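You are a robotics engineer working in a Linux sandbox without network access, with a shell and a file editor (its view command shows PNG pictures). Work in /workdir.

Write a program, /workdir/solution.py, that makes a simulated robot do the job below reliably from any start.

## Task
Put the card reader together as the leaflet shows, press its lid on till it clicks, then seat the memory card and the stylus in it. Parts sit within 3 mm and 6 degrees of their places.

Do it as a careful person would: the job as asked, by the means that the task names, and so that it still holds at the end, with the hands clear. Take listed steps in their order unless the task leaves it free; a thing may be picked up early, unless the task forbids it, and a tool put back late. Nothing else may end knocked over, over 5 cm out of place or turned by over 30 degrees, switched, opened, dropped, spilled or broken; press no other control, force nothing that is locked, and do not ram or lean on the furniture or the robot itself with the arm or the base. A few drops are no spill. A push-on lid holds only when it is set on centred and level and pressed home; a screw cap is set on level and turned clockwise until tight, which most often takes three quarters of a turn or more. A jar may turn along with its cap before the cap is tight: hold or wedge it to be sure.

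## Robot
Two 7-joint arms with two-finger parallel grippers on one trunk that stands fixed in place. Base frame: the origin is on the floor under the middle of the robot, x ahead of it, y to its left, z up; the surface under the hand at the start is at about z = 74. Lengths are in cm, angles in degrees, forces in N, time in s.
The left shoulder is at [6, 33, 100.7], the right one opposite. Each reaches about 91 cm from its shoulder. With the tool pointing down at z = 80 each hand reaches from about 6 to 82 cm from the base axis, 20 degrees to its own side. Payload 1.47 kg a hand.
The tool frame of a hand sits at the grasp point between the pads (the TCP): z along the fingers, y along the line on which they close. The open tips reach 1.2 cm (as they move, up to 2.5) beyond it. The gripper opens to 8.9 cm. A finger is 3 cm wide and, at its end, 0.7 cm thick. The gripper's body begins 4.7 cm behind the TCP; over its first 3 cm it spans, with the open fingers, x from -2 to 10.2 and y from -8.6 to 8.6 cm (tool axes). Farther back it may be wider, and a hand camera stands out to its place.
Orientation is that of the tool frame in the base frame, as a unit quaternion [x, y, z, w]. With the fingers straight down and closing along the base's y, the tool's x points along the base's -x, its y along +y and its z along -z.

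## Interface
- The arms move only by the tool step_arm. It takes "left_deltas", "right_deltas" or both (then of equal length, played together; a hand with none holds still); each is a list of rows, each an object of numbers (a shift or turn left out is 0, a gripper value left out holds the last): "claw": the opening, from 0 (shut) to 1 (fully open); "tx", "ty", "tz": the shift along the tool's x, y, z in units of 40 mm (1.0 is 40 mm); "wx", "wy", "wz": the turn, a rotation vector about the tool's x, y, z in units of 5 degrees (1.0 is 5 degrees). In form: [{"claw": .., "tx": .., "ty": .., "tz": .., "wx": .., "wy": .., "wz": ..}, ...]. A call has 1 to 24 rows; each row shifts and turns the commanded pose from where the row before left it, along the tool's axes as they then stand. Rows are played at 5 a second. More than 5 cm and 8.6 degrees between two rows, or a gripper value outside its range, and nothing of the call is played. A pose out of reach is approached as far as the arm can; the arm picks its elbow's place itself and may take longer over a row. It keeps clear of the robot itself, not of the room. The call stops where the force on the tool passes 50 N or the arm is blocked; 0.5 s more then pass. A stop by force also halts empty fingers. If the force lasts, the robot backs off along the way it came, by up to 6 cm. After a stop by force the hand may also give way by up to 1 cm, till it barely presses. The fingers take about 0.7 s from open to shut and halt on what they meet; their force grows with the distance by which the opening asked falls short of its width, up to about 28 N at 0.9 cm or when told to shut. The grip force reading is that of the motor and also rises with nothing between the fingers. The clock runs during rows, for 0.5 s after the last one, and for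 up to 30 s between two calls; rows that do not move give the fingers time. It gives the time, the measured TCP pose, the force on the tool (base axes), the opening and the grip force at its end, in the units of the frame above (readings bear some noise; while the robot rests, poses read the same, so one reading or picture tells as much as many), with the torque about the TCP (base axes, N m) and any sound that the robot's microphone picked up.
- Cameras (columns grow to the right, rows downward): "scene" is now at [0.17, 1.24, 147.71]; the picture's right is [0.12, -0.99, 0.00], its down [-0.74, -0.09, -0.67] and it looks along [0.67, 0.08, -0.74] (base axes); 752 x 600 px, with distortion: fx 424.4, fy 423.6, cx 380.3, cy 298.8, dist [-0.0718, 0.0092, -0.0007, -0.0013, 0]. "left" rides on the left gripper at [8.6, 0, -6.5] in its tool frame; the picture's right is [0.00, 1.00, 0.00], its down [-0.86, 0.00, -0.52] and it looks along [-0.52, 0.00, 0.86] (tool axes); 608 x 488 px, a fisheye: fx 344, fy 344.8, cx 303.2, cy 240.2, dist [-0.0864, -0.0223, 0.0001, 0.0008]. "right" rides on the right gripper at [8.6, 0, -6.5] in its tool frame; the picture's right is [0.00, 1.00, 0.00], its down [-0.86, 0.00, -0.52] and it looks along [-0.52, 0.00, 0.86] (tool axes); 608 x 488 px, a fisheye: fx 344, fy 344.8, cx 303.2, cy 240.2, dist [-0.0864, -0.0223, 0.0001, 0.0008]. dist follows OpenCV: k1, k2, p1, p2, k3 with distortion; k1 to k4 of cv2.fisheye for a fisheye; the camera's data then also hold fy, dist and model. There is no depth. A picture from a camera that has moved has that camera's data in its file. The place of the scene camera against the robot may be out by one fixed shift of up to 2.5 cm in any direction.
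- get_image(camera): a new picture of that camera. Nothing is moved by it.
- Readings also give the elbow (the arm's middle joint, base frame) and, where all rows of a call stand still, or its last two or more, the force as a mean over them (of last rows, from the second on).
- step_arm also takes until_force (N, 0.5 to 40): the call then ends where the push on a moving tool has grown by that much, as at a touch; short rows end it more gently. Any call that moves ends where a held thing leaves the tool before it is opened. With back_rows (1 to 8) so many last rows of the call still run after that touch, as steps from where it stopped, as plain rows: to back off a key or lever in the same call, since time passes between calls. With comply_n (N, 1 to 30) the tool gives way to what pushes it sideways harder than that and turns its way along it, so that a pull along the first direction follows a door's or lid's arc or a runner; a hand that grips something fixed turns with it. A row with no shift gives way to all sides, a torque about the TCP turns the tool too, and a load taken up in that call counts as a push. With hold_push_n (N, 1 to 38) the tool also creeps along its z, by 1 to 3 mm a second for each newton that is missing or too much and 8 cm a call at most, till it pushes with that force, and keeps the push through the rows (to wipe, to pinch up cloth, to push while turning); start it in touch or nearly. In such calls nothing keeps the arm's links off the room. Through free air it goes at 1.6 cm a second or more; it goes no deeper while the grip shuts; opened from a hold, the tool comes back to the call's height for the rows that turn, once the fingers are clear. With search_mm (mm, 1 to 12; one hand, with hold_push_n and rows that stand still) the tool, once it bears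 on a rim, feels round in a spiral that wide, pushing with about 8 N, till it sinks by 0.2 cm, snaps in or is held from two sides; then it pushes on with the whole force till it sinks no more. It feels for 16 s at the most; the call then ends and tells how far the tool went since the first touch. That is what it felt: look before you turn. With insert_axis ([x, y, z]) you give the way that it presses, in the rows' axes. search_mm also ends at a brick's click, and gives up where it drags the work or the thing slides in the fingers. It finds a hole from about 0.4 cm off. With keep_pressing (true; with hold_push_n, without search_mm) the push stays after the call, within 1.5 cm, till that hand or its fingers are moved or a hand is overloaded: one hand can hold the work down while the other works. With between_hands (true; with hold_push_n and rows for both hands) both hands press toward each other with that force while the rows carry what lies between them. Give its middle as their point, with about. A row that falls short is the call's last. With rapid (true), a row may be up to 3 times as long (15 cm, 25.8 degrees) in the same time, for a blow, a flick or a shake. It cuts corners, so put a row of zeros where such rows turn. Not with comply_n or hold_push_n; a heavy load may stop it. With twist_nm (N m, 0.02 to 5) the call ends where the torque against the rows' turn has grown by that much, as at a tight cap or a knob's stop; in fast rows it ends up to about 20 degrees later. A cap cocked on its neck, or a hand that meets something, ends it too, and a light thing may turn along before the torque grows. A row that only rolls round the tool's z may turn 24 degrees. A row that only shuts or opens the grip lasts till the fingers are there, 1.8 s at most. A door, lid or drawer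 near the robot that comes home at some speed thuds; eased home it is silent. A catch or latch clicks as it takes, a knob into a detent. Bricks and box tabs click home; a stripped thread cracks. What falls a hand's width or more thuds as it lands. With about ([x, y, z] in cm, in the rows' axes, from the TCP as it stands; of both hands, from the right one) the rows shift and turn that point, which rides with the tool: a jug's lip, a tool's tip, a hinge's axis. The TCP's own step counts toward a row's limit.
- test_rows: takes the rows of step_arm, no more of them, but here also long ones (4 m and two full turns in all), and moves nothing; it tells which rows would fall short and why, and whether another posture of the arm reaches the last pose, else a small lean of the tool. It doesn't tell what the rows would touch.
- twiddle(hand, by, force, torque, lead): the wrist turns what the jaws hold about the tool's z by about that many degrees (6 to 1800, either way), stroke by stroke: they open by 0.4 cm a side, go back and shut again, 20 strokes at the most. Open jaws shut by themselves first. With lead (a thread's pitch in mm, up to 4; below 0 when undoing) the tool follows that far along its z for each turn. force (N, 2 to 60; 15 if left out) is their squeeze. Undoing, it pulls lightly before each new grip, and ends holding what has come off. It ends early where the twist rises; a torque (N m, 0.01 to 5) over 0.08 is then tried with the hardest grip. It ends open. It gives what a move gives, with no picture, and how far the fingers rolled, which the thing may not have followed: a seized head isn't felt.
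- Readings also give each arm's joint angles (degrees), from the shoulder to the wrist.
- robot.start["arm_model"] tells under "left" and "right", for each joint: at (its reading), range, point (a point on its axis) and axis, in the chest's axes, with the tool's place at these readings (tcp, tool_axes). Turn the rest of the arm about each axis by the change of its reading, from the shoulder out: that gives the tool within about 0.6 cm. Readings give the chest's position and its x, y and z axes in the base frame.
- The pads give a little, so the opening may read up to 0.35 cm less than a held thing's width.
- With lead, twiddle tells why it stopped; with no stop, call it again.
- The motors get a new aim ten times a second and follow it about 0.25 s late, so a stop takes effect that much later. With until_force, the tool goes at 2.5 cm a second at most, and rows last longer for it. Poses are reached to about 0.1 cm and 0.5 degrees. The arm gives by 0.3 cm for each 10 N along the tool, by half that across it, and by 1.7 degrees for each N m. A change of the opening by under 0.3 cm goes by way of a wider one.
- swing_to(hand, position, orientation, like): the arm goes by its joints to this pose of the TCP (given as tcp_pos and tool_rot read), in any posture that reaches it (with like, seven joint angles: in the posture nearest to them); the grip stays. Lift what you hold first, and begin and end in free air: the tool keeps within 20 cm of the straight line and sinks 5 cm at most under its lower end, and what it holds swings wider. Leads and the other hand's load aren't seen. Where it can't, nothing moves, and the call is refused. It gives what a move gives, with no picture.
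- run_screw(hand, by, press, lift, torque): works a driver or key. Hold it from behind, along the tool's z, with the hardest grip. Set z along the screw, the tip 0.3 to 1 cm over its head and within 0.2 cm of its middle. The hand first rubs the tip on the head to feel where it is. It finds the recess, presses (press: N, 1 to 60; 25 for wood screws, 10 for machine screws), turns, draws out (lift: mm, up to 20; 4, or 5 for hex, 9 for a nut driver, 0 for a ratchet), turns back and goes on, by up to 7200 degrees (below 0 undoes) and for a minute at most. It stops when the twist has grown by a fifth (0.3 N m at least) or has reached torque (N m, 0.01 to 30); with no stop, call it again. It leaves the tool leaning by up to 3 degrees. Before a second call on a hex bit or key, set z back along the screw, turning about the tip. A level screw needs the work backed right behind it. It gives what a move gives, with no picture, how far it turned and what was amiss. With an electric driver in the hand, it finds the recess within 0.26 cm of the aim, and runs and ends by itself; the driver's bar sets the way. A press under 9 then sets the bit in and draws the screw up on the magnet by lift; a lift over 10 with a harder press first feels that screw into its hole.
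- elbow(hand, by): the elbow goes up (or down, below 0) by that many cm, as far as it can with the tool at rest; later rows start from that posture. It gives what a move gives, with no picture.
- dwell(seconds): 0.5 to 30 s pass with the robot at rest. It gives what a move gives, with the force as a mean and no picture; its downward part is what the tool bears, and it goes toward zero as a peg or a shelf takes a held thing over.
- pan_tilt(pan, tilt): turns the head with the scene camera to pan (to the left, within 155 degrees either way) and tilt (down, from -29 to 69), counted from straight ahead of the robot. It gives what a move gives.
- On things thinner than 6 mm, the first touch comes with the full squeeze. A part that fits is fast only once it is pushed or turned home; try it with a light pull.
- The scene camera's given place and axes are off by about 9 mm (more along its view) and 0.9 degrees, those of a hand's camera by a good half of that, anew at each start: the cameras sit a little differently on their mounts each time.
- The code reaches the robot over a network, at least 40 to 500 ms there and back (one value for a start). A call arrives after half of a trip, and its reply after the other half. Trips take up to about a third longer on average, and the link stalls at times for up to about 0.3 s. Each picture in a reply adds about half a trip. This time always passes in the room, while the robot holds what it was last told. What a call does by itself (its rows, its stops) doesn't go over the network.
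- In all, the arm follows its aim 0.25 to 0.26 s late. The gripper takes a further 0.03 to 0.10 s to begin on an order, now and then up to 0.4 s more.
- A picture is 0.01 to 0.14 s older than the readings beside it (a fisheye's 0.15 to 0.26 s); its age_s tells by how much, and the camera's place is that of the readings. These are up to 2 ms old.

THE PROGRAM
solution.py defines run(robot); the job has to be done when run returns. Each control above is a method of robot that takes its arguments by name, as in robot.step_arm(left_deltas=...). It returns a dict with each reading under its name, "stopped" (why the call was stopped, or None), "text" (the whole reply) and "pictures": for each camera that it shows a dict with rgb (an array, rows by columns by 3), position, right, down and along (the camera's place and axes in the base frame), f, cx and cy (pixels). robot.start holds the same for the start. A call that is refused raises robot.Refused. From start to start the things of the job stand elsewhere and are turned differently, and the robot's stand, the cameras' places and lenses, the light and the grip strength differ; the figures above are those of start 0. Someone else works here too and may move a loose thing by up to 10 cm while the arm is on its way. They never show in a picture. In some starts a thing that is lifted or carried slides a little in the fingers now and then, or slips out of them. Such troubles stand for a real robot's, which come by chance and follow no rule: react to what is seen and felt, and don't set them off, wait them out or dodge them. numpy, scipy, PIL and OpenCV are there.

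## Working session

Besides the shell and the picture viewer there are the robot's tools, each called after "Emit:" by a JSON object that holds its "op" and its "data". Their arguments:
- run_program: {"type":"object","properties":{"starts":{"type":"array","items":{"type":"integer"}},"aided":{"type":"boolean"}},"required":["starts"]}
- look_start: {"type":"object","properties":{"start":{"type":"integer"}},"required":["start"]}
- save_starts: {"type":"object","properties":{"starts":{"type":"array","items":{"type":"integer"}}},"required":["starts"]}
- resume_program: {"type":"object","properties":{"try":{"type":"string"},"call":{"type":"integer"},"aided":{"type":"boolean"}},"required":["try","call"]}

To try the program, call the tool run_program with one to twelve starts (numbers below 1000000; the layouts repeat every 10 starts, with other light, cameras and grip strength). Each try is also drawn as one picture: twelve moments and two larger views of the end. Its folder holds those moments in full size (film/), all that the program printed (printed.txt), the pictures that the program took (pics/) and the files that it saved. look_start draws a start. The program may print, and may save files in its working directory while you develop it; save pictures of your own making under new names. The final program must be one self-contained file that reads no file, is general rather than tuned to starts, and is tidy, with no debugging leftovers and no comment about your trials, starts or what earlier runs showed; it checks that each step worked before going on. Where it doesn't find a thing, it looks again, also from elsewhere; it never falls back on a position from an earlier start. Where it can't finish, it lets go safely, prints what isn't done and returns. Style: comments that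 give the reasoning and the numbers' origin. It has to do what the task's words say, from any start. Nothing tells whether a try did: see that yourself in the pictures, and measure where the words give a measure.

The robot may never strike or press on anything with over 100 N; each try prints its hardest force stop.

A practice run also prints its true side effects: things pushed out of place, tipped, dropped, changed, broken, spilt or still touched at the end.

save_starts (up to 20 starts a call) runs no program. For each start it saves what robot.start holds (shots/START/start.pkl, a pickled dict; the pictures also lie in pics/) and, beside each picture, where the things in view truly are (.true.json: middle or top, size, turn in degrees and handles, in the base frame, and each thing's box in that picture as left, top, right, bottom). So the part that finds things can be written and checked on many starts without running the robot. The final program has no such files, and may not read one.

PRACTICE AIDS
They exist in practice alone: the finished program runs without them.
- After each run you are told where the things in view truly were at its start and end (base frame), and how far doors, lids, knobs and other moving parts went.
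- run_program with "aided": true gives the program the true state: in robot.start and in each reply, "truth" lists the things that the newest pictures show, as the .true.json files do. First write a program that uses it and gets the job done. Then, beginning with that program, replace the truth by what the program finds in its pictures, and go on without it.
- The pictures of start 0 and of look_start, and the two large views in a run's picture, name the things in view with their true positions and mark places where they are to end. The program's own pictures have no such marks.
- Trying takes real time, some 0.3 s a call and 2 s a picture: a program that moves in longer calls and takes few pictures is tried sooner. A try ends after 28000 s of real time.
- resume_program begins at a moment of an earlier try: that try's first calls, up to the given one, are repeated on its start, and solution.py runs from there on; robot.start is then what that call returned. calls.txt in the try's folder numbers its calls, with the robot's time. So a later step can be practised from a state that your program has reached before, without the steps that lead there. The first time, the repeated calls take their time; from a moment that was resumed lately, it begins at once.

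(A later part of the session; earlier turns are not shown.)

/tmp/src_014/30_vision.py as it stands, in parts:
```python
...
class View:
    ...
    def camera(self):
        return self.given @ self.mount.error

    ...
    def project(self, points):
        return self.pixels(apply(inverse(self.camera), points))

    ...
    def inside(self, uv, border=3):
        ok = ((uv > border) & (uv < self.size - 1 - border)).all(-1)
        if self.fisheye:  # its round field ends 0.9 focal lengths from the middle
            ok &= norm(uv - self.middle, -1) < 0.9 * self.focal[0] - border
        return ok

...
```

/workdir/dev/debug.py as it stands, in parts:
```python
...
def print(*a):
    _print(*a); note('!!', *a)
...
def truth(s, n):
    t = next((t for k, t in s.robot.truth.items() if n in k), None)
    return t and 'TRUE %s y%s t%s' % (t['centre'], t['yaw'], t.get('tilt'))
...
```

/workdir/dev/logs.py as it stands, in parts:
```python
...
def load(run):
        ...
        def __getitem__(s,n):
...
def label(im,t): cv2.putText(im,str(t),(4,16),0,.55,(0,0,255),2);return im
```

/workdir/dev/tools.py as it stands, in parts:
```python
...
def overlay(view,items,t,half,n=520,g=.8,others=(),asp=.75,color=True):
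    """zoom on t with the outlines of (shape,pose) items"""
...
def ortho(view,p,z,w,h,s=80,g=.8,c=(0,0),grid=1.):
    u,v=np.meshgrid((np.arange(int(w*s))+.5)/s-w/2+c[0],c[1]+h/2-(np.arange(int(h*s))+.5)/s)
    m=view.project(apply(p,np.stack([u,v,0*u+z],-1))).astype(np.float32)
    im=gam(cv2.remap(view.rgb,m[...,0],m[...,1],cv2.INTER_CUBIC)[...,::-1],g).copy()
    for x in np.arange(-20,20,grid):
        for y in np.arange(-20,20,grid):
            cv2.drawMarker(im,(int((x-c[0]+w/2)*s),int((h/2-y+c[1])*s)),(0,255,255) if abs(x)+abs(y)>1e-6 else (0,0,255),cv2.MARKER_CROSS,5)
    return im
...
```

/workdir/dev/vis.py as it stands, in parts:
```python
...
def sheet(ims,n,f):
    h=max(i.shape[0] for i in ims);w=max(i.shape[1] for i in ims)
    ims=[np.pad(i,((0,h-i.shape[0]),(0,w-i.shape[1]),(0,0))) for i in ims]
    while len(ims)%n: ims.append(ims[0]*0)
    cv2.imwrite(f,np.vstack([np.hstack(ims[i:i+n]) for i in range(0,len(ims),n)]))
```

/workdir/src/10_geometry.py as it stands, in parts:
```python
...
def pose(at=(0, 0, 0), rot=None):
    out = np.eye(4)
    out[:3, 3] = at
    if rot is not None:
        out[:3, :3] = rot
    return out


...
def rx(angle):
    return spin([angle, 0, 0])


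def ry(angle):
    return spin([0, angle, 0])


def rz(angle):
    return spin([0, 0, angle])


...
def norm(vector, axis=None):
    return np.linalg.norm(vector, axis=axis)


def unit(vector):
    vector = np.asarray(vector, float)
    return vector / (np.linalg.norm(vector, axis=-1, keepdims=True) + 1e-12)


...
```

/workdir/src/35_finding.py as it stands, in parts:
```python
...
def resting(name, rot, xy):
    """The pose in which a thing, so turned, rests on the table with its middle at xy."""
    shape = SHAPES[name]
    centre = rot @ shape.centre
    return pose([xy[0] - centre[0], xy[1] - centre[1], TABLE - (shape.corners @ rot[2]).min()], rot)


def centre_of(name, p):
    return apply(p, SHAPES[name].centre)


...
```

```bash
cd /workdir; sed -n 290,540p src/70_job.py
```

```text
        hosts = self.reader_guesses(name, views, [(SHAPES[name], self.things[name])])
        others = scene_of(self.standing(name))
        seat = nearest_alike(name, self.seat(name), self.things[name])
        shifts = np.vstack([raised(np.eye(4), z)[:3, 3] + grid(0.3, 0.3, 0.1)
                            for z in np.arange(-0.3, 1.0, 0.1)])
        start = best_pose(views, SHAPES[name], [self.things[name], seat], shifts, others, 1.5, 0.05)[1]
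        part = Guess(SHAPES[name], start, [0.3, 0.3, 0.3, 6, 6, 8])
        fit([part, *hosts.values()], views, (6, 4, 2, 1.5), scene_of(self.standing(name, *hosts)),
            [views[1].mount])
        self.things[name] = right_way_round(name, part.pose, views, others)
        if part.agreement < SEEN:
            self.lost.add(name)
        self.adopt_reader(hosts)
        self.check_reader(views)
        return name not in self.lost and self.in_seat(name)

    def check_reader(self, views, in_hand=()):
        for view in views:
            view.hand = view.hand + list(in_hand)
        for name in list(self.seated):
            self.check(name, views)

    def inspect_lid(self, views):
        """The lid hides all the rest; if it is level and low, it lies round the shell's rim."""
        seat, others = self.seat('lid'), scene_of(self.standing('lid', *self.seated))
        start = best_pose(views, SHAPES['lid'], [seat], grid(0.8, 0.8, 0.08), others, 1.5, 0.05)[1]
        lid = Guess(SHAPES['lid'], start, [0.3, 0.3, 0.3, 4, 4, 4])
        fit([lid], views, (6, 4, 2, 1.5), others, [views[1].mount])
        if lid.agreement < SEEN:
            self.lost.add('lid')
        elif lid.pose[2, 3] < seat[2, 3] + 0.3:
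            self.move_reader('lid', lid.pose)
        self.things['lid'] = lid.pose
        return 'lid' not in self.lost and self.in_seat('lid')

    def press_lid(self, arm):
        """Presses on the lid with the tips of both fingers, one over each long wall, till it clicks."""
        opening = 3.6  # the light pipe passes between the tips
        top = self.things['lid'] @ pose([0, 0, 2.4 + tip_depth(opening)])
        tools = np.array([pose(top[:3, 3], attitude(heading(top[:3, 0]) + a)) for a in (0, 180)])
        tool = tools[(strain(arm.shoulder, tools) + norm(tools - arm.aim, (1, 2))).argmin()]
        self.watch(arm, tool, self.things['lid'][:3, 3] + UP)
        arm.travel(raised(tool, 1.0), self.relief(), opening)
        arm.move(raised(tool, -1.0), 0.1, until_force=TOUCH)
        for force in (22, 36):  # the catches take between 10 and 20 N
            if not arm.clicks:
                arm.play([arm.aim] * 12, hold_push_n=force)
        # The fingers spread under the load, and a call ends where they spring back.
        for _ in range(3):
            if not arm.move(raised(tool, 4), 0.4):
                break
        arm.play([arm.aim] * 3, FULL_OPENING)
        self.things['lid'], self.pressed = self.seat('lid'), True

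    def set_down(self, arm, goal):
        """Puts the held part on the table, and sees how it has come to rest."""
        name = arm.load[0]
        self.park(self.other(arm))
        arm.travel(raised(goal @ inverse(arm.load[1]), 1.5), self.relief())
        views, others = [arm.look()], scene_of(self.standing())
        held = self.held_guess(arm, views, others)
        fit([held], views, (4, 2, 1.5), others)
        if held.agreement > SEEN:
            arm.load = (name, inverse(views[0].tool) @ held.pose)
        tool = nearest_alike(name, goal, arm.tcp @ arm.load[1]) @ inverse(arm.load[1])
        arm.play(line(arm.aim, raised(tool, 1), 0.4, 3) + line(raised(tool, 1), raised(tool, -1), 0.15),
                 until_force=TOUCH)
        self.release(arm)
        guess = measure(name, self.things[name], [arm.look()], self.things, (8, 4, 2, 1.5))
        self.things[name] = guess.pose
        if guess.agreement < SEEN:
            self.lost.add(name)

    def unload(self, arm):
        """Puts what a hand holds on a free spot, in the way of resting that is easiest to reach."""
        name, in_hand = arm.load
        spot = self.spare_spot(name)
        goals = np.array([rest @ turn for rest in rests_at(name, spot) for turn in SYMMETRIES[name]])
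        costs = hand_costs([arm], goals @ inverse(in_hand), arm.width, self.relief(), False)[0]
        as_held = resting(name, (arm.tcp @ in_hand)[:3, :3], spot)
        self.set_down(arm, goals[costs.argmin()] if np.isfinite(costs.min()) else as_held)

    def goals(self, name):
        """Where a part is to go, with an added cost for poses that need one more move."""
        if name == 'shell':
            spot = self.free_spot(WORK_SPOT, 12, name)
            return [(pose(spot, rz(yaw)), 0) for yaw in (0, 180)]
        if SEATS[name][0] not in self.seated:  # its seat is still to come: about there
            return [(pose([*WORK_SPOT, TABLE + 0.5]), 0)]
        if name == 'stylus' and not self.only_turned(name):
            return [(self.seat(name) @ pose(rot=rz(yaw)), 3 * bool(yaw)) for yaw in range(0, 360, 30)]
        short = [(raised(self.seat(name), SLIDES_HOME[name]), 2)] if name in SLIDES_HOME else []
        return [(self.seat(name), 0)] + short

    def only_turned(self, name):
        return name == 'stylus' and (np.abs(self.misfit(name)[:3]) < [0.3, 0.3, 9]).all()

    def spare_spot(self, name):
        """A free spot for a part to wait on, beside the place of the work."""
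        work = self.things['shell'][:2, 3] if self.seated else self.free_spot(WORK_SPOT, 12, 'shell')
        side = 1 if centre_of(name, self.things[name])[1] > work[1] else -1
        return self.free_spot(work[:2] + [2, 17 * side], 9, name)

    def plan(self, name, direct=True, without=()):
        return plan(name, self.things[name], self.goals(name), self.spare_spot(name), self.arms,
                    self.relief(name, *without), self.failed, direct)

    def neighbours(self, name, within):
        """The parts that lie this near to a part, seen from above; the nearest first."""
        def points(part):
            return apply(self.things[part], SHAPES[part].points[::4])[:, :2]

        outline = cv2.convexHull(points(name).astype(np.float32))
        gaps = {part: min(-cv2.pointPolygonTest(outline, tuple(q), True) for q in points(part))
                for part in SEATS if part in self.things and part != name}
        return sorted((part for part in gaps if gaps[part] < within), key=gaps.get)

    def removable(self, name):
        """Loose, or seated with nothing in it or over it."""
        hosts = [SEATS[part][0] for part in self.seated[1:]]
        return name not in self.seated or name not in hosts + ['lid'] and not self.covered(name)

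    def put_aside(self, name, move):
        self.pick(name, move)
        self.lift(move.arm)
        self.set_down(move.arm, move.goal)

    def make_room(self, name, direct):
        """Takes away the part that keeps the fingers from a part or from its seat."""
        near = dict.fromkeys(self.neighbours(name, 6) + self.neighbours('shell', 4) * direct)
        near = sorted((part for part in near if part != name and self.removable(part)),
                      key=lambda part: part in self.seated)
        # One that alone makes the difference, or else the first of several that do.
        for parts in [[part] for part in near] + [near] * (len(near) > 1):
            if self.plan(name, direct, parts):
                for part in parts:
                    move = self.plan(part, direct=False)
                    if move:
                        return self.put_aside(part, move)
        self.lost.add(name)  # a closer look may show one
        raise Trouble(f'there is no way to get hold of the {name}')

    def finish(self, name, arm):
        """With a part let go of at its seat: presses it home if it is the lid, and checks it."""
        if name == 'lid':
            self.press_lid(arm)
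        # Short of its catches the lid stands 1 to 2 mm high.
        if self.inspect(name, arm) and (name != 'lid' or arm.clicks or self.misfit(name)[1] < 0.05):
            self.seated.append(name)

    def deliver(self, arm, goal):
        """Takes a held part to its seat."""
        name, arm.clicks = arm.load[0], 0
        if self.only_turned(name):
            self.turn_in_seat(arm)
            self.watch(arm, arm.aim, centre_of(name, self.things[name]))
        else:
            self.insert(arm, goal)
        self.release(arm)
        self.finish(name, arm)

    def carry_out(self, name, move):
        if name == 'shell' or not move.final:
            self.put_aside(name, move)
            if move.final and name not in self.lost:
                self.seated.append(name)
            return
        turning = self.only_turned(name)
        self.pick(name, move)
        if not turning:
            self.lift(move.arm)
        self.deliver(move.arm, move.goal)

    def advance(self, name):
        """Makes the next move toward getting a part into its place."""
        # Any lost part may be in the way; one that has been sought in vain waits till its turn.
        for part in (self.landmark(), name, *(part for part in STEPS if not self.vain_searches[part])):
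            if part in self.lost:
                return self.search(part)
        for arm in self.arms:
            if arm.load and arm.load[0] == name != 'shell' and self.can_seat(arm):
                return self.deliver(arm, self.target(arm) @ arm.load[1])
            if arm.load:
                return self.unload(arm)
        # A part that slipped out over its seat may have dropped right into it.
        if name == 'lid' and not self.pressed and self.in_seat(name, slack=1.5):
            arm = min(self.arms, key=lambda arm: -arm.sign * self.things[name][1, 3])
            arm.clicks = 0
            self.park(self.other(arm))
            return self.finish(name, arm)
        if name not in ('shell', 'lid') and self.in_seat(name):
            return self.seated.append(name)
        strays = [part for part in self.neighbours('shell', 0.1) if part not in self.seated + [name]]
        name = (strays + [name])[0]
        move = self.plan(name, direct=not strays)
        return self.carry_out(name, move) if move else self.make_room(name, not strays)

    def recover(self):
        """After trouble: notes what the hands still hold, and lifts them out of the work."""
        for arm in self.arms:
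            arm.play([arm.aim] * 2)
            if arm.load and not arm.holds():
                name, in_hand = arm.load
                self.things[name] = resting(name, RESTS[name][0], (arm.tcp @ in_hand)[:2, 3])
                self.lost.add(name)
                arm.load = None
            arm.move(raised(arm.aim, np.clip(TABLE + 12 - arm.aim[2, 3], 0, 4)), 0.4)
            if arm.load:
                self.things[arm.load[0]] = arm.tcp @ arm.load[1]

    def still_to_do(self):
        return [name for name in STEPS if name not in self.seated]

    def work(self):
        """Takes the steps in their order; gives up where one of them keeps going wrong."""
        self.survey()
        tries = dict.fromkeys(STEPS, 0)
        while self.still_to_do():
            name = self.still_to_do()[0]
            tries[name] += 1
            if tries[name] > MOST_TRIES or max(self.vain_searches.values(), default=0) > 1:
                return
            try:
                self.advance(name)
            except (Trouble, self.robot.Refused) as trouble:
                print(f'{name}: {trouble}')
                self.recover()

    def withdraw(self):
        """Puts down what is still held, and takes both hands clear."""
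        for arm in self.arms:
            if arm.load:
                self.unload(arm)
        for arm in self.arms:
            self.park(arm)


def run(robot):
    job = Job(robot)
    for stage in (job.work, job.withdraw):
        try:
            stage()
        except (Trouble, robot.Refused) as trouble:
            print(trouble)
            job.recover()
    missing = job.still_to_do()
    print('Not in place: ' + ', '.join(missing) if missing else 'The card reader is put together.')
```

```bash
cd /workdir; cat dev/logs.py dev/z2.py dev/tools.py dev/t26.py dev/t27.py; grep -v '^\[2[0-9]\]    ' runs/015_start7/notes.txt | cut -c1-190 | awk '/INJECTED card/{f=1} f' | head -70
```

```text
from tools import *
def load(run):
    L=pickle.load(open(f'/workdir/runs/{run}/log.pkl','rb'));V={};C={};last=None
    class Lazy(dict):
        def __getitem__(s,n):
            e=dict.__getitem__(s,n)
            if isinstance(e,View): return e
            d=e[1];g=d['given']
            v=View(dict(rgb=cv2.imdecode(d['rgb'],1),right=g[:3,0],down=g[:3,1],along=g[:3,2],position=g[:3,3],f=d['focal'][0],fy=d['focal'][1],cx=d['middle'][0],cy=d['middle'][1],dist=d['dist'],model='fisheye'),Mount(d['error']))
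            v.tool=d['tool'];v.side=d['side'];v.n=d['n'];v.things=e[2];v.load=e[3];v.hand=[]
            if len(e)>4: v.seated,v.lost=e[4],e[5]
            for y,p in d['hand']:
                o=round(2*(y-1.42),2);v.hand+=[(finger_shape(o),p),(knuckle_shape(o),p)]
            v.truth={NAMES.get(t['name'],t['name']):t for t in C[n][4].get('truth') or []}
            s[n]=v;return v
    V=Lazy()
    for e in L:
        if e[0]=='view': dict.__setitem__(V,e[1]['n'],e)
        elif e[0]=='call': C[e[1]]=e
    return V,C
def raw(v): return np.ascontiguousarray(v.rgb[::-1,::-1,::-1])
def tcp_of(c,side): r=c[4];return pose(r[side+'_tcp_pos'],Rotation.from_quat(r[side+'_tool_rot']).as_matrix())
def dstr(a, b):
    d = inverse(a) @ b
    return 'mm%s deg%s' % (np.round(10 * d[:3, 3], 1), np.round(turn_vector(d[:3, :3]), 1))
def label(im,t): cv2.putText(im,str(t),(4,16),0,.55,(0,0,255),2);return im
# overlay of known state (held part + named thing) for pairs of views, using the state after the fit (next view's state)
from logs import *
run=sys.argv[1];V,C=load(run);ims=[];half=float(sys.argv[3]);name=sys.argv[4];keys=sorted(V)
for n in map(int,sys.argv[2].split(',')):
    v=V[n];h=v if v.load else (V[n-1] if n-1 in V and V[n-1].load else None)
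    nx=V[next((k for k in keys if k>n+1),keys[-1])]
    items=[(SHAPES[name],nx.things[name])];c=centre_of(name,nx.things[name])
    if h is not None: items.append((SHAPES[h.load[0]],h.tool@h.load[1]));c=(c+centre_of(h.load[0],items[1][1]))/2
    ims.append(label(overlay(v,items if len(sys.argv)<6 else [],c,half,n=560,g=.7),n))
    t=v.truth.get(name);print(n,pstr(nx.things[name]),t and (t['centre'],t['yaw']), v.truth.get('stylus'))
sheet(ims,3,'/tmp/a.png')
import sys,glob,pickle,json,time
sys.path.insert(0,'/workdir/dev')
for f in sorted(glob.glob('/workdir/src/*.py')): exec(compile(open(f).read(),f,'exec'))
from vis import pic,sheet,gam
np.set_printoptions(precision=3,suppress=True,linewidth=160)
def overlay(view,items,t,half,n=520,g=.8,others=(),asp=.75,color=True):
    """zoom on t with the outlines of (shape,pose) items"""
    c=view.project(np.array(t,float)); d=norm(np.array(t)-view.camera[:3,3]); hp=half/d*view.focal[0]
    s=n/2/hp; M=np.array([[-s,0,n/2+s*c[0]],[0,-s,n*asp/2+s*c[1]]])
    if not view.fisheye: M=np.array([[s,0,n/2-s*c[0]],[0,s,n*asp/2-s*c[1]]])
    im=gam(cv2.warpAffine(np.ascontiguousarray(view.rgb[...,::-1]),M,(n,int(n*asp)),flags=cv2.INTER_CUBIC),g).copy()
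    for k,(sh,p) in enumerate(items):
        o=Outline(view,sh,p,others=list(others)+[x for j,x in enumerate(items) if j!=k],most=5000)
        off,w=o.match(p,2)
        for uv,a,b in zip(view.project(apply(p,o.points)),off,w):
            q=M@np.r_[uv,1]
            cv2.circle(im,(int(q[0]*16),int(q[1]*16)),14,(0,255,255) if (b>.3 and abs(a)<.7) else (255,0,255),-1,cv2.LINE_AA,4)
    return im
def ortho(view,p,z,w,h,s=80,g=.8,c=(0,0),grid=1.):
    u,v=np.meshgrid((np.arange(int(w*s))+.5)/s-w/2+c[0],c[1]+h/2-(np.arange(int(h*s))+.5)/s)
    m=view.project(apply(p,np.stack([u,v,0*u+z],-1))).astype(np.float32)
    im=gam(cv2.remap(view.rgb,m[...,0],m[...,1],cv2.INTER_CUBIC)[...,::-1],g).copy()
    for x in np.arange(-20,20,grid):
        for y in np.arange(-20,20,grid):
            cv2.drawMarker(im,(int((x-c[0]+w/2)*s),int((h/2-y+c[1])*s)),(0,255,255) if abs(x)+abs(y)>1e-6 else (0,0,255),cv2.MARKER_CROSS,5)
    return im
def merr(m): return np.r_[m.error[:3,3],turn_vector(m.error[:3,:3])]
def pstr(p): return '%s yaw %.2f tilt %.2f'%(p[:3,3],heading(p[:3,0]),angle_between(p[:3,2],UP))
def refine(build,P,free,items,reach=2,iters=4,prior=.1):
    """items: list of (views,pose). Fits the dims in dict P (keys free), poses fixed."""
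    P=dict(P);P0=dict(P)
    def edges(sh): return np.concatenate([q.edges for s in sh.solids for q in [s]+s.cuts])
    for it in range(iters):
        sh=build(**P);E0=edges(sh)
        dE=[(edges(build(**{**P,k:P[k]+1e-3}))-E0)/1e-3 for k in free]
        H=np.eye(len(free))/prior**2;b=np.array([P0[k]-P[k] for k in free])/prior**2
        for views,p in items:
            for v in views:
                o=Outline(v,sh,p,most=5000);off,w=o.match(p,reach);w=w/(1+(off/(.35*reach))**2)
                e=sh.edge[o.index];s=sh.share[o.index][:,None];uv=v.project(apply(p,o.points))
                J=np.stack([((v.project(apply(p,o.points+1e-3*(d[e,0]*(1-s)+d[e,1]*s)))-uv)*o.across).sum(1)/1e-3 for d in dE],1)
                H+=J.T@(J*w[:,None]);b+=J.T@(w*off)
        for k,x in zip(free,np.linalg.solve(H,b)): P[k]=float(P[k]+x)
    return P
def show(P): print(', '.join('%s=%.3f'%kv for kv in P.items()))
def pair(v): return v
FLAT=[3,3,.001,.01,.01,20]; FREE=[3,3,3,20,20,20]
def nominal(s,c):
    d=pickle.load(open(f'/workdir/shots/{s}/start.pkl','rb'))
    v=View(d['pictures'][c],Mount()); T=pose(d[c+'_tcp_pos'],Rotation.from_quat(d[c+'_tool_rot']).as_matrix())
    return pose((inverse(T)@v.given)[:3,3],ry(-31.05)@rz(90))
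def _box(x0,x1,y0,y1,z0,z1): return prism(rect(x0,x1,min(y0,y1),max(y0,y1)),z0,z1,(.1,.1,.1))
def fing0(w):
    t=2.46-5.5+np.sqrt(5.5**2-(w/2-.9)**2);h=w/2;out=[]
    for s in(-1,1):
        out+=[_box(-1.52,1.52,s*(h+.16),s*(h+.74),t-3.55,t),prism(oblong(3.72,2.96,.2),0,.14,(.1,.1,.1),place=pose([0,s*(h+(.02 if s>0 else .16)),t-1.82],np.array([[0,1,0],[0,0,1],[1,0,0.]]))),_box(-.75,.75,s*(h+.74),s*(h+1.42),t-3.5,t-.96)]
    return Shape(out)
def calib0(pics,ws,N):
    m=Mount();V=[View(p,m) for p in pics]
    # dark silhouette search for a first shift
    G=[Guess(fing0(w),v.given@inverse(N),[.001]*3+[.001]*3) for v,w in zip(V,ws)]
    for reach in (40,30,20,12,8,4,2,2):
        m0=m.error.copy()
        for v,g in zip(V,G): fit([g],[v],(reach,),mounts=[m])
    print('calib',merr(m),[round(g.agreement,2) for g in G]);return m
NAMES={'reader shell':'shell','circuit board':'board','battery pack':'battery','brass sleeve':'sleeve','red button':'button','light pipe':'pipe','memory card':'card','reader stylus tool':'stylus','reader lid':'lid','leaflet':'leaflet'}
def truth_of(L):
    T={}
    for r in L.values():
        for t in r.get('truth') or []: T[NAMES.get(t['name'],t['name'])]=t
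    return T
def survey_views(s,run='005'):
    M=pickle.load(open('/workdir/dev/mounts005.pkl','rb'))
    L=pickle.load(open(f'/workdir/runs/{run}_start{s}/log.pkl','rb'));V=[]
    for c in('left','right'):
        m=Mount();m.error=M[s,c];N=inverse(nominal(s,c))
        for i in range(4):
            v=View(pic(L[c+str(i)]),m);T=v.given@N;v.hand=[(finger_shape(8.88),T),(knuckle_shape(8.88),T)];V.append(v)
    return V,View(pic(L['scene']),Mount()),truth_of(L)
from sv import *
for run in sys.argv[1].split(','):
    if run[:3]=='005':
        views,S,T=survey_views(int(run[-1]));things=pickle.load(open(f'dev/things{run[-1]}.pkl','rb'))
    else: views,things,T=survey_set(run)
    name='stylus';th={n:p for n,p in things.items() if n not in('stylus','shell')};c=np.array(T[name]['centre']);print('==',run,flush=True)
    leads=[]
    for view in views:
        for uv,area in blobs(view,name,th):
            odd=abs(np.log(area/AREAS[name]))
            if odd<1.5: leads.append((odd+norm(view.on_level(uv,TABLE+1)-view.camera[:3,3])/20,view,uv,area))
    for _,view,uv,area in sorted(leads,key=lambda l:l[0])[:5]:
        t0=time.time();g=identify(name,view,uv,views,th)
        if g is None: continue
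        near=sharpest(views,g.centre,th,name)
        per=[]
        for v in near:
            h=Guess(g.shape,g.pose,[1e-3]*6);fit([h],[v],(1.5,),scene_of(th));per.append('%.2f/%d'%(h.agreement,h.in_sight))
        print('  area %.1f err %.2f tilt %.0f/%.0f yaw %.0f/%.0f agr %.2f'%(area,norm(g.centre-c),angle_between(g.pose[:3,2],UP),T[name]['tilt'],heading(g.pose[:3,0]),T[name]['yaw'],g.agreement),per,'%.0fs'%(time.time()-t0),flush=True)
from t8 import *
# flat card, battery on its side etc.
rng=np.random.default_rng(0)
th=pickle.load(open('dev/things7.pkl','rb'));j=fake(th);j.failed=[]
j.things['shell']=pose([46,0,74]);j.seated=['shell']
for n in STEPS[1:7]: j.things[n]=j.seat(n);j.seated.append(n)
for k in range(8):
    j.things['card']=resting('card',rz(rng.uniform(0,360))@RESTS['card'][k%2],[rng.uniform(38,60),rng.choice([-1,1])*rng.uniform(8,20)]);print(pstr(j.things['card']))
    for i in range(4):
        t0=time.time();m=j.plan('card');show('card',m)
        if m is None or m.final: break
        j.things['card']=m.goal
    if m: print('      goal z',m.goal[2,3]-j.seat('card')[2,3],'pinch',m.pinch,time.time()-t0)
[344] !! INJECTED card at [54.04  1.44 83.33] from reader [7.62 1.17 9.35] w 0.02
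[344] !! card: the right arm did not arrive: injected: the held thing left the tool
[348] == advance card lost {'card'} t 867
[348] search card
[356]   found [59.95 -3.98 73.51] y139.4 t5.2 [59.81 -3.95 75.1 ] TRUE [60.1, -4.3, 75.2] y139.0 t90 cpu 3
[356] == advance card lost set() t 888
[356] plan card  ('right', 'w0.21', 'cost 4.0', 'final', 'tilt 5->0', 'goal [44.92  1.46 74.93] y-0.3 t0.0') cpu 2
[363] !! card: the card lies differently from what was thought
[367] == advance card lost set() t 912
[367] plan card  ('right', 'w0.21', 'cost 3.9', 'final', 'tilt 2->0', 'goal [44.92  1.46 74.93] y-0.3 t0.0') cpu 1
[374] !! card: the card lies differently from what was thought
[378] == advance card lost set() t 934
[378] plan card  ('right', 'w0.21', 'cost 3.9', 'final', 'tilt 0->0', 'goal [44.92  1.46 74.93] y-0.3 t0.0') cpu 1
[390] picked card [59.85 -3.98 73.22] y139.6 t0.7 w 0.19 vs plan mm[-0.   0.  -0.1] deg[0. 0. 0.]
[391]  beside [-1.97  5.01 -0.57] cpu 0.3
[395]  watcher [-4.7  11.2  11.92] tool y [ 0.01  1.   -0.  ] twist 116 75
[397]   fit sight card 0.45/206 lid 0.82/897
[397]  sight held mm[ 4.9 -0.4 -0.9] deg[-0.8  0.   0.3] reader mm[ 0.5 -0.3  0. ] deg[ 0.   0.  -0.2] home [46.07  1.39 79.81]
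[399]    stop {'until_force': 3.0} [46.09  1.38 81.04] F [0.3, -0.3, -0.5] w 0.19 stopped in row 17 (right hand): touch
[400]    stop {'until_force': 8} [46.3   1.38 80.74] F [-0.5, 0.4, 0.0] w 0.19 stopped in row 10 (right hand): touch
[400]  inserted at [46.3   1.38 80.74]
[405]   fit inspect card 0.52/172 lid 0.78/894
[405] inspect card False [ 0.32 -0.06  2.18  1.83] lost set() seated ['shell', 'board', 'battery', 'sleeve', 'button', 'pipe', 'lid']
[405] == advance card lost set() t 982
[405] plan card  ('left', 'w0.21', 'cost 4.5', 'final', 'tilt 17->15', 'goal [44.88  1.44 74.88] y-0.3 t0.0') cpu 2
[407]     swing_to right [-28.6, -2.7, 0.0, 119.0, -0.2, 63.9, -86.5]
[413] !! card: the card lies differently from what was thought
[417] == advance card lost set() t 1025
[417] plan card  ('right', 'w0.21', 'cost 4.4', 'final', 'tilt 5->0', 'goal [44.88  1.44 74.88] y-0.3 t0.0') cpu 2
[427] picked card [44.55  1.56 75.51] y-177.9 t10.4 w 0.18 vs plan mm[-0.2  0.  -1. ] deg[0. 0. 0.]
[428]  beside [-1.97  5.01 -0.62] cpu 0.3
[432]  watcher [-5.85 15.5  14.16] tool y [0.01 1.   0.  ] twist 109 68
[434]   fit sight card 0.37/170 lid 0.79/892
[434]  sight held mm[4.3 0.2 7.1] deg[ 0.2 -0.  -0. ] reader mm[-0.1 -0.3 -0. ] deg[-0.  -0.   0.1] home [45.28  1.4  79.27]
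[436]     elbow right [14.6, 23.7, 28.3, 115.2, -15.9, 44.8, -127.5]
[436]    TEXT ['right hand out of reach, approached as far as the arm can: row 1']
[437]    stop {'until_force': 3.0} [45.3   1.51 80.71] F [0.1, -0.7, 1.0] w 0.18 stopped in row 16 (right hand): touch
[438]    stop {'until_force': 8} [45.32  1.54 80.71] F [0.6, 0.0, 1.3] w 0.18 stopped in row 5 (right hand): touch
[438]  inserted at [45.32  1.54 80.71]
[443]   fit inspect card 0.52/230 lid 0.79/903
[443] inspect card False [0.15 1.18 2.69 0.87] lost set() seated ['shell', 'board', 'battery', 'sleeve', 'button', 'pipe', 'lid']
[443] == advance card lost set() t 1071
[443] plan card  ('right', 'w0.21', 'cost 4.1', 'final', 'tilt 3->0', 'goal [44.85  1.48 74.88] y-0.1 t0.0') cpu 2
[452] !! card: the card lies differently from what was thought
[456] == advance card lost set() t 1117
[456] plan card  ('right', 'w0.21', 'cost 4.3', 'final', 'tilt 3->15', 'goal [44.85  1.48 74.88] y-0.1 t0.0') cpu 1
[466] picked card [46.09  1.53 76.01] y-0.3 t26.6 w 0.22 vs plan mm[ 0.1 -0.   0.2] deg[-0.  0.  0.]
[467]  beside [-1.13 -5.   -0.34] cpu 0.2
[470]  watcher [ 0.47 11.69 11.89] tool y [-0. -1. -0.] twist -37 64
[472]   fit sight card 0.42/175 lid 0.85/696
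[472]  sight held mm[-6.4 -0.2  8.1] deg[ 0.  -0.1 -0.1] reader mm[-1.4 -0.1 -0. ] deg[ 0.   0.  -0.2] home [46.25  1.42 79.06]
[474]    stop {'until_force': 3.0} [46.3   1.6  81.08] F [0.0, -0.2, 0.3] w 0.22 stopped in row 9 (right hand): touch
[475]    stop {'until_force': 3.0} [46.22  1.33 81.11] F [0.3, 0.2, -0.9] w 0.22 stopped in row 9 (right hand): touch
[476]    stop {'until_force': 3.0} [46.32  1.49 81.08] F [0.1, -0.3, 0.8] w 0.22 stopped in row 7 (right hand): touch
[477]    stop {'until_force': 3.0} [46.21  1.39 81.06] F [-0.1, 0.1, -1.1] w 0.22 stopped in row 7 (right hand): touch
[478]    stop {'until_force': 3.0} [46.45  1.34 81.07] F [-0.3, 0.5, 0.6] w 0.22 stopped in row 10 (right hand): touch
[479]    stop {'until_force': 3.0} [46.27  1.51 81.06] F [-0.4, -0.1, 0.9] w 0.22 stopped in row 7 (right hand): touch
[480]    stop {'until_force': 3.0} [46.27  1.32 81.1 ] F [-0.3, -0.1, 0.6] w 0.22 stopped in row 8 (right hand): touch
[481]    stop {'until_force': 3.0} [46.21  1.39 81.06] F [0.3, -0.1, 0.5] w 0.22 stopped in row 8 (right hand): touch
[485]   fit sight card 0.43/172 lid 0.84/682
[485]  sight held mm[ 0.4 -0.   0.9] deg[-0.1  0.1 -0. ] reader mm[0.6 0.3 0. ] deg[ 0.  0. -0.] home [46.26  1.43 78.99]
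[487]    stop {'until_force': 3.0} [46.23  1.51 81.06] F [0.7, -0.2, 1.2] w 0.22 stopped in row 9 (right hand): touch
[488]    stop {'until_force': 3.0} [46.3   1.35 81.09] F [1.1, -0.1, 0.3] w 0.22 stopped in row 6 (right hand): touch
[489]    stop {'until_force': 3.0} [46.26  1.41 81.09] F [0.6, 1.0, 0.5] w 0.22 stopped in row 7 (right hand): touch
[490]    stop {'until_force': 3.0} [46.12  1.43 81.11] F [0.3, -0.1, 0.5] w 0.22 stopped in row 8 (right hand): touch
[491]    stop {'until_force': 3.0} [46.26  1.47 81.09] F [0.1, 0.2, -0.1] w 0.22 stopped in row 6 (right hand): touch
[492]    stop {'until_force': 3.0} [46.37  1.55 81.07] F [1.2, -0.9, 1.2] w 0.22 stopped in row 7 (right hand): touch
[493]    stop {'until_force': 3.0} [46.32  1.32 81.09] F [-0.6, 0.2, 0.1] w 0.22 stopped in row 7 (right hand): touch
[494]    stop {'until_force': 3.0} [46.08  1.25 81.1 ] F [-0.1, -1.3, 0.4] w 0.22 stopped in row 8 (right hand): touch
[496] !! card: the card does not go in
```

```bash
cd /workdir; cat > dev/z3.py <<'E'
# plain zooms on a point: z3.py RUN n1,n2 half x,y,z
from logs import *
V,C=load(sys.argv[1]);half=float(sys.argv[3]);ims=[]
ns=[n for part in sys.argv[2].split(',') for n in (range(int(part.split('-')[0]),int(part.split('-')[-1])+1)) if n in V]
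for n in ns:
    v=V[n]
    c=np.array(list(map(float,sys.argv[4].split(',')))) if ',' in sys.argv[4] else np.array(v.truth[sys.argv[4]]['centre'] if sys.argv[4] in v.truth else centre_of(sys.argv[4],v.things[sys.argv[4]]))
    if not v.inside(v.project(c)): continue
    ims.append(label(overlay(v,[],c,half,n=400,g=.8),n))
print(ns);sheet(ims[:16],4,'/tmp/a.png')
E
OMP_NUM_THREADS=1 python dev/z3.py 015_start7 345-390 3.5 60.1,-4.3,75.2
```

```text
[351, 353, 356, 359, 361, 363, 370, 372, 374, 381, 383, 385]
```

View /tmp/a.png

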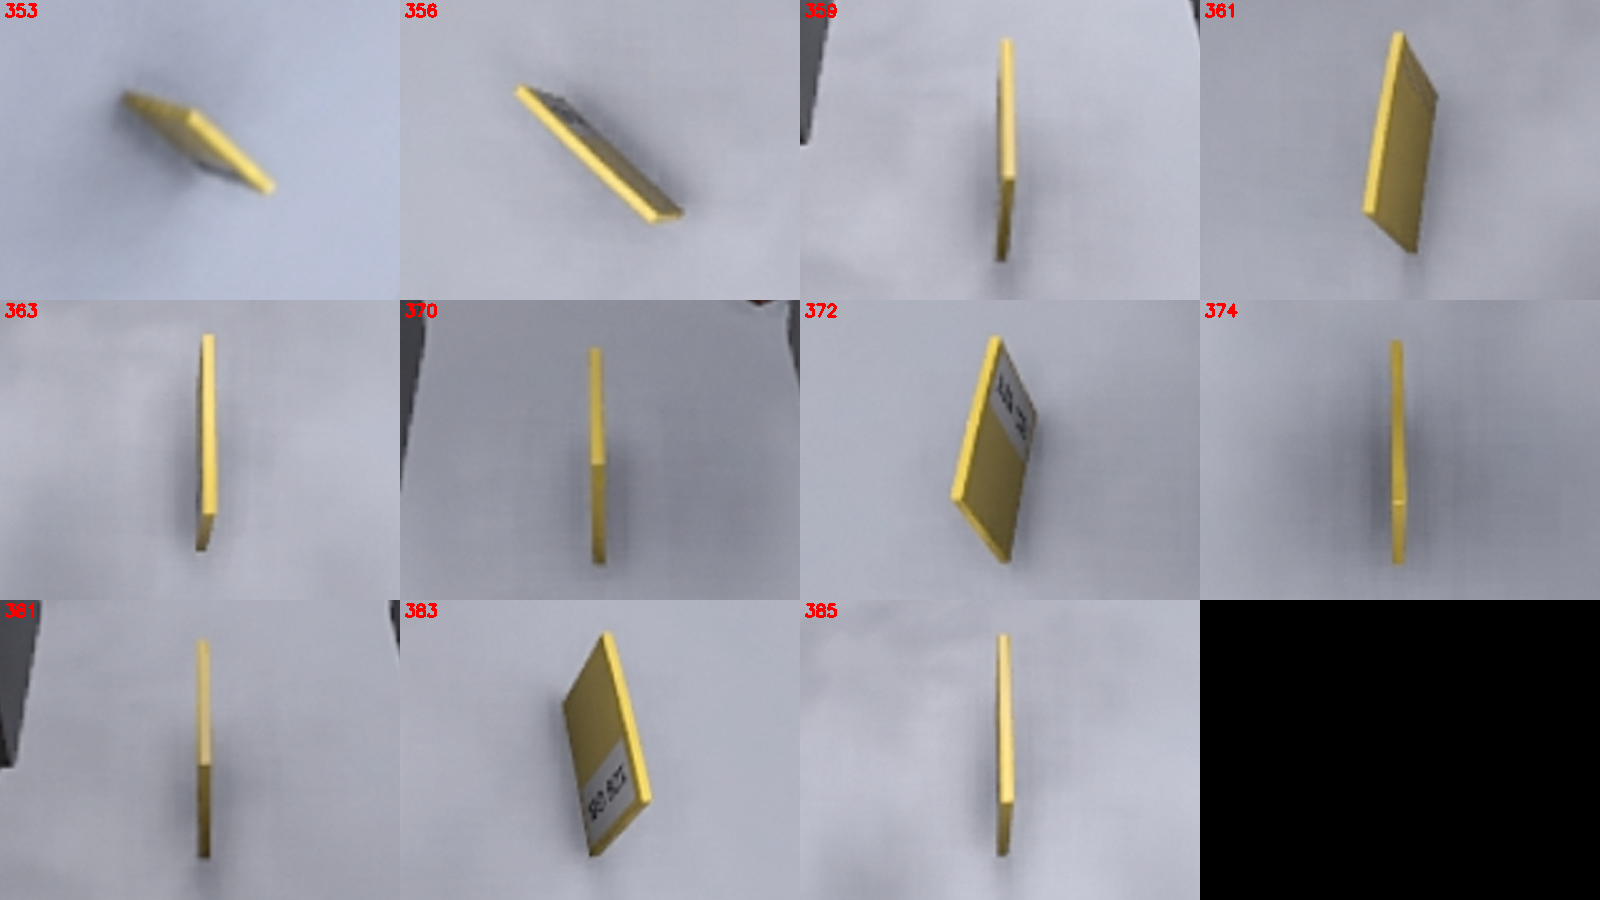

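```bash
cd /workdir; cat > dev/t28.py <<'E'
# rectified pictures of the card's two faces, from the nearest and most frontal views of several runs
from logs import *
ims=[]
for run in sys.argv[1].split(','):
    V,C=load(run);c=[]
    for n in V:
        e=dict.__getitem__(V,n)
        if 'card' not in e[2] or e[3] or (len(e)>4 and 'card' in e[5]): continue
        p=e[2]['card'];eye=e[1]['given'][:3,3];to=eye-centre_of('card',p);f=unit(to)@p[:3,1]
        if f>0.3 and p[2,2]>0.9 and p[2,3]<74.7: c.append((norm(to)/f,n))
    for _,n in sorted(c)[:3]:
        v=V[n];p=v.things['card']
        if not v.inside(v.project(centre_of('card',p))): continue
        q=p@pose([0,0.1,1.6],rz(180)@rx(90))
        ims.append(label(cv2.resize(ortho(v,q,0,3.6,4.2,70,g=.8,grid=50),None,fx=1,fy=1),'%s %d'%(run[2:3]+run[-1],n)))
sheet(ims[:18],6,'/tmp/a.png')
E
OMP_NUM_THREADS=1 python dev/t28.py 015_start0,015_start3,015_start4,015_start5,015_start9,014_start1,014_start2,014_start6,014_start8
```

```text
(no output)
```

View /tmp/a.png

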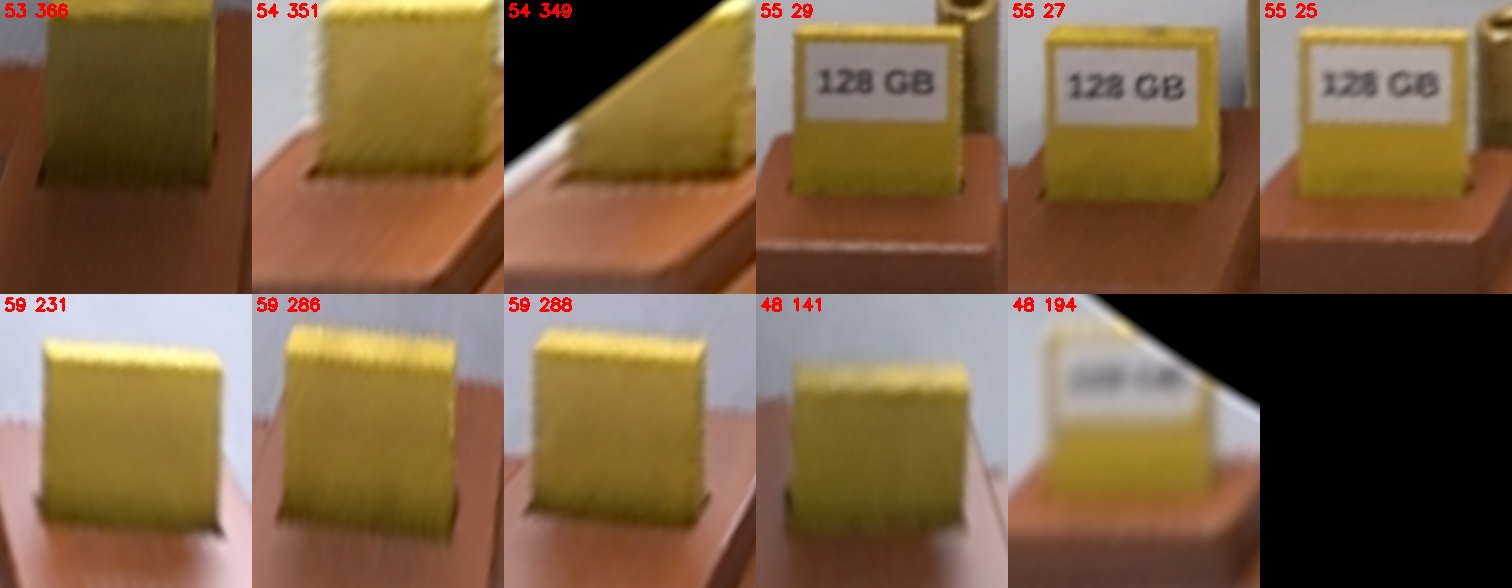

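```bash
cd /workdir; cat > dev/t29.py <<'E'
# rectified pictures of the held card, from the watcher
from logs import *
ims=[]
for run in sys.argv[1].split(','):
    V,C=load(run);c=[];keys=sorted(V)
    for n in keys:
        e=dict.__getitem__(V,n)
        if e[3] and e[3][0]=='card' and n+1 in V and dict.__getitem__(V,n+1)[1]['side']!=e[1]['side']:
            h=V[n];v=V[n+1];p=h.tool@h.load[1]
            f=unit(v.camera[:3,3]-centre_of('card',p))@p[:3,1]
            q=p@pose([0,0.1*np.sign(f),1.6],rz(180*(f>0))@rx(90))
            ims.append(label(ortho(v,q,0,3.6,4.6,70,g=.8,grid=50),'%s %d %.2f'%(run[2:3]+run[-1],n,f)));break
V,C=load('015_start7');v=V[361]
for a in (90,-90):
    p=resting('card',rz(139.4)@ry(a),[60.1,-4.2]);f=unit(v.camera[:3,3]-centre_of('card',p))@p[:3,1]
    ims.append(label(ortho(v,p@pose([0,0.1*np.sign(f),1.6],rz(180*(f>0))@rx(90)),0,3.6,4.6,70,g=.8,grid=50),'%.2f'%f))
v=V[372]
for a in (90,):
    p=resting('card',rz(139.4)@ry(a),[60.1,-4.2]);f=unit(v.camera[:3,3]-centre_of('card',p))@p[:3,1]
    ims.append(label(ortho(v,p@pose([0,0.1*np.sign(f),1.6],rz(180*(f>0))@rx(90)),0,3.6,4.6,70,g=.8,grid=50),'%.2f'%f))
sheet(ims[:18],6,'/tmp/a.png')
E
OMP_NUM_THREADS=1 python dev/t29.py 015_start0,015_start3,015_start4,015_start5,015_start9,014_start1,014_start2,014_start4,014_start6,014_start8
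```

```text
(no output)
```

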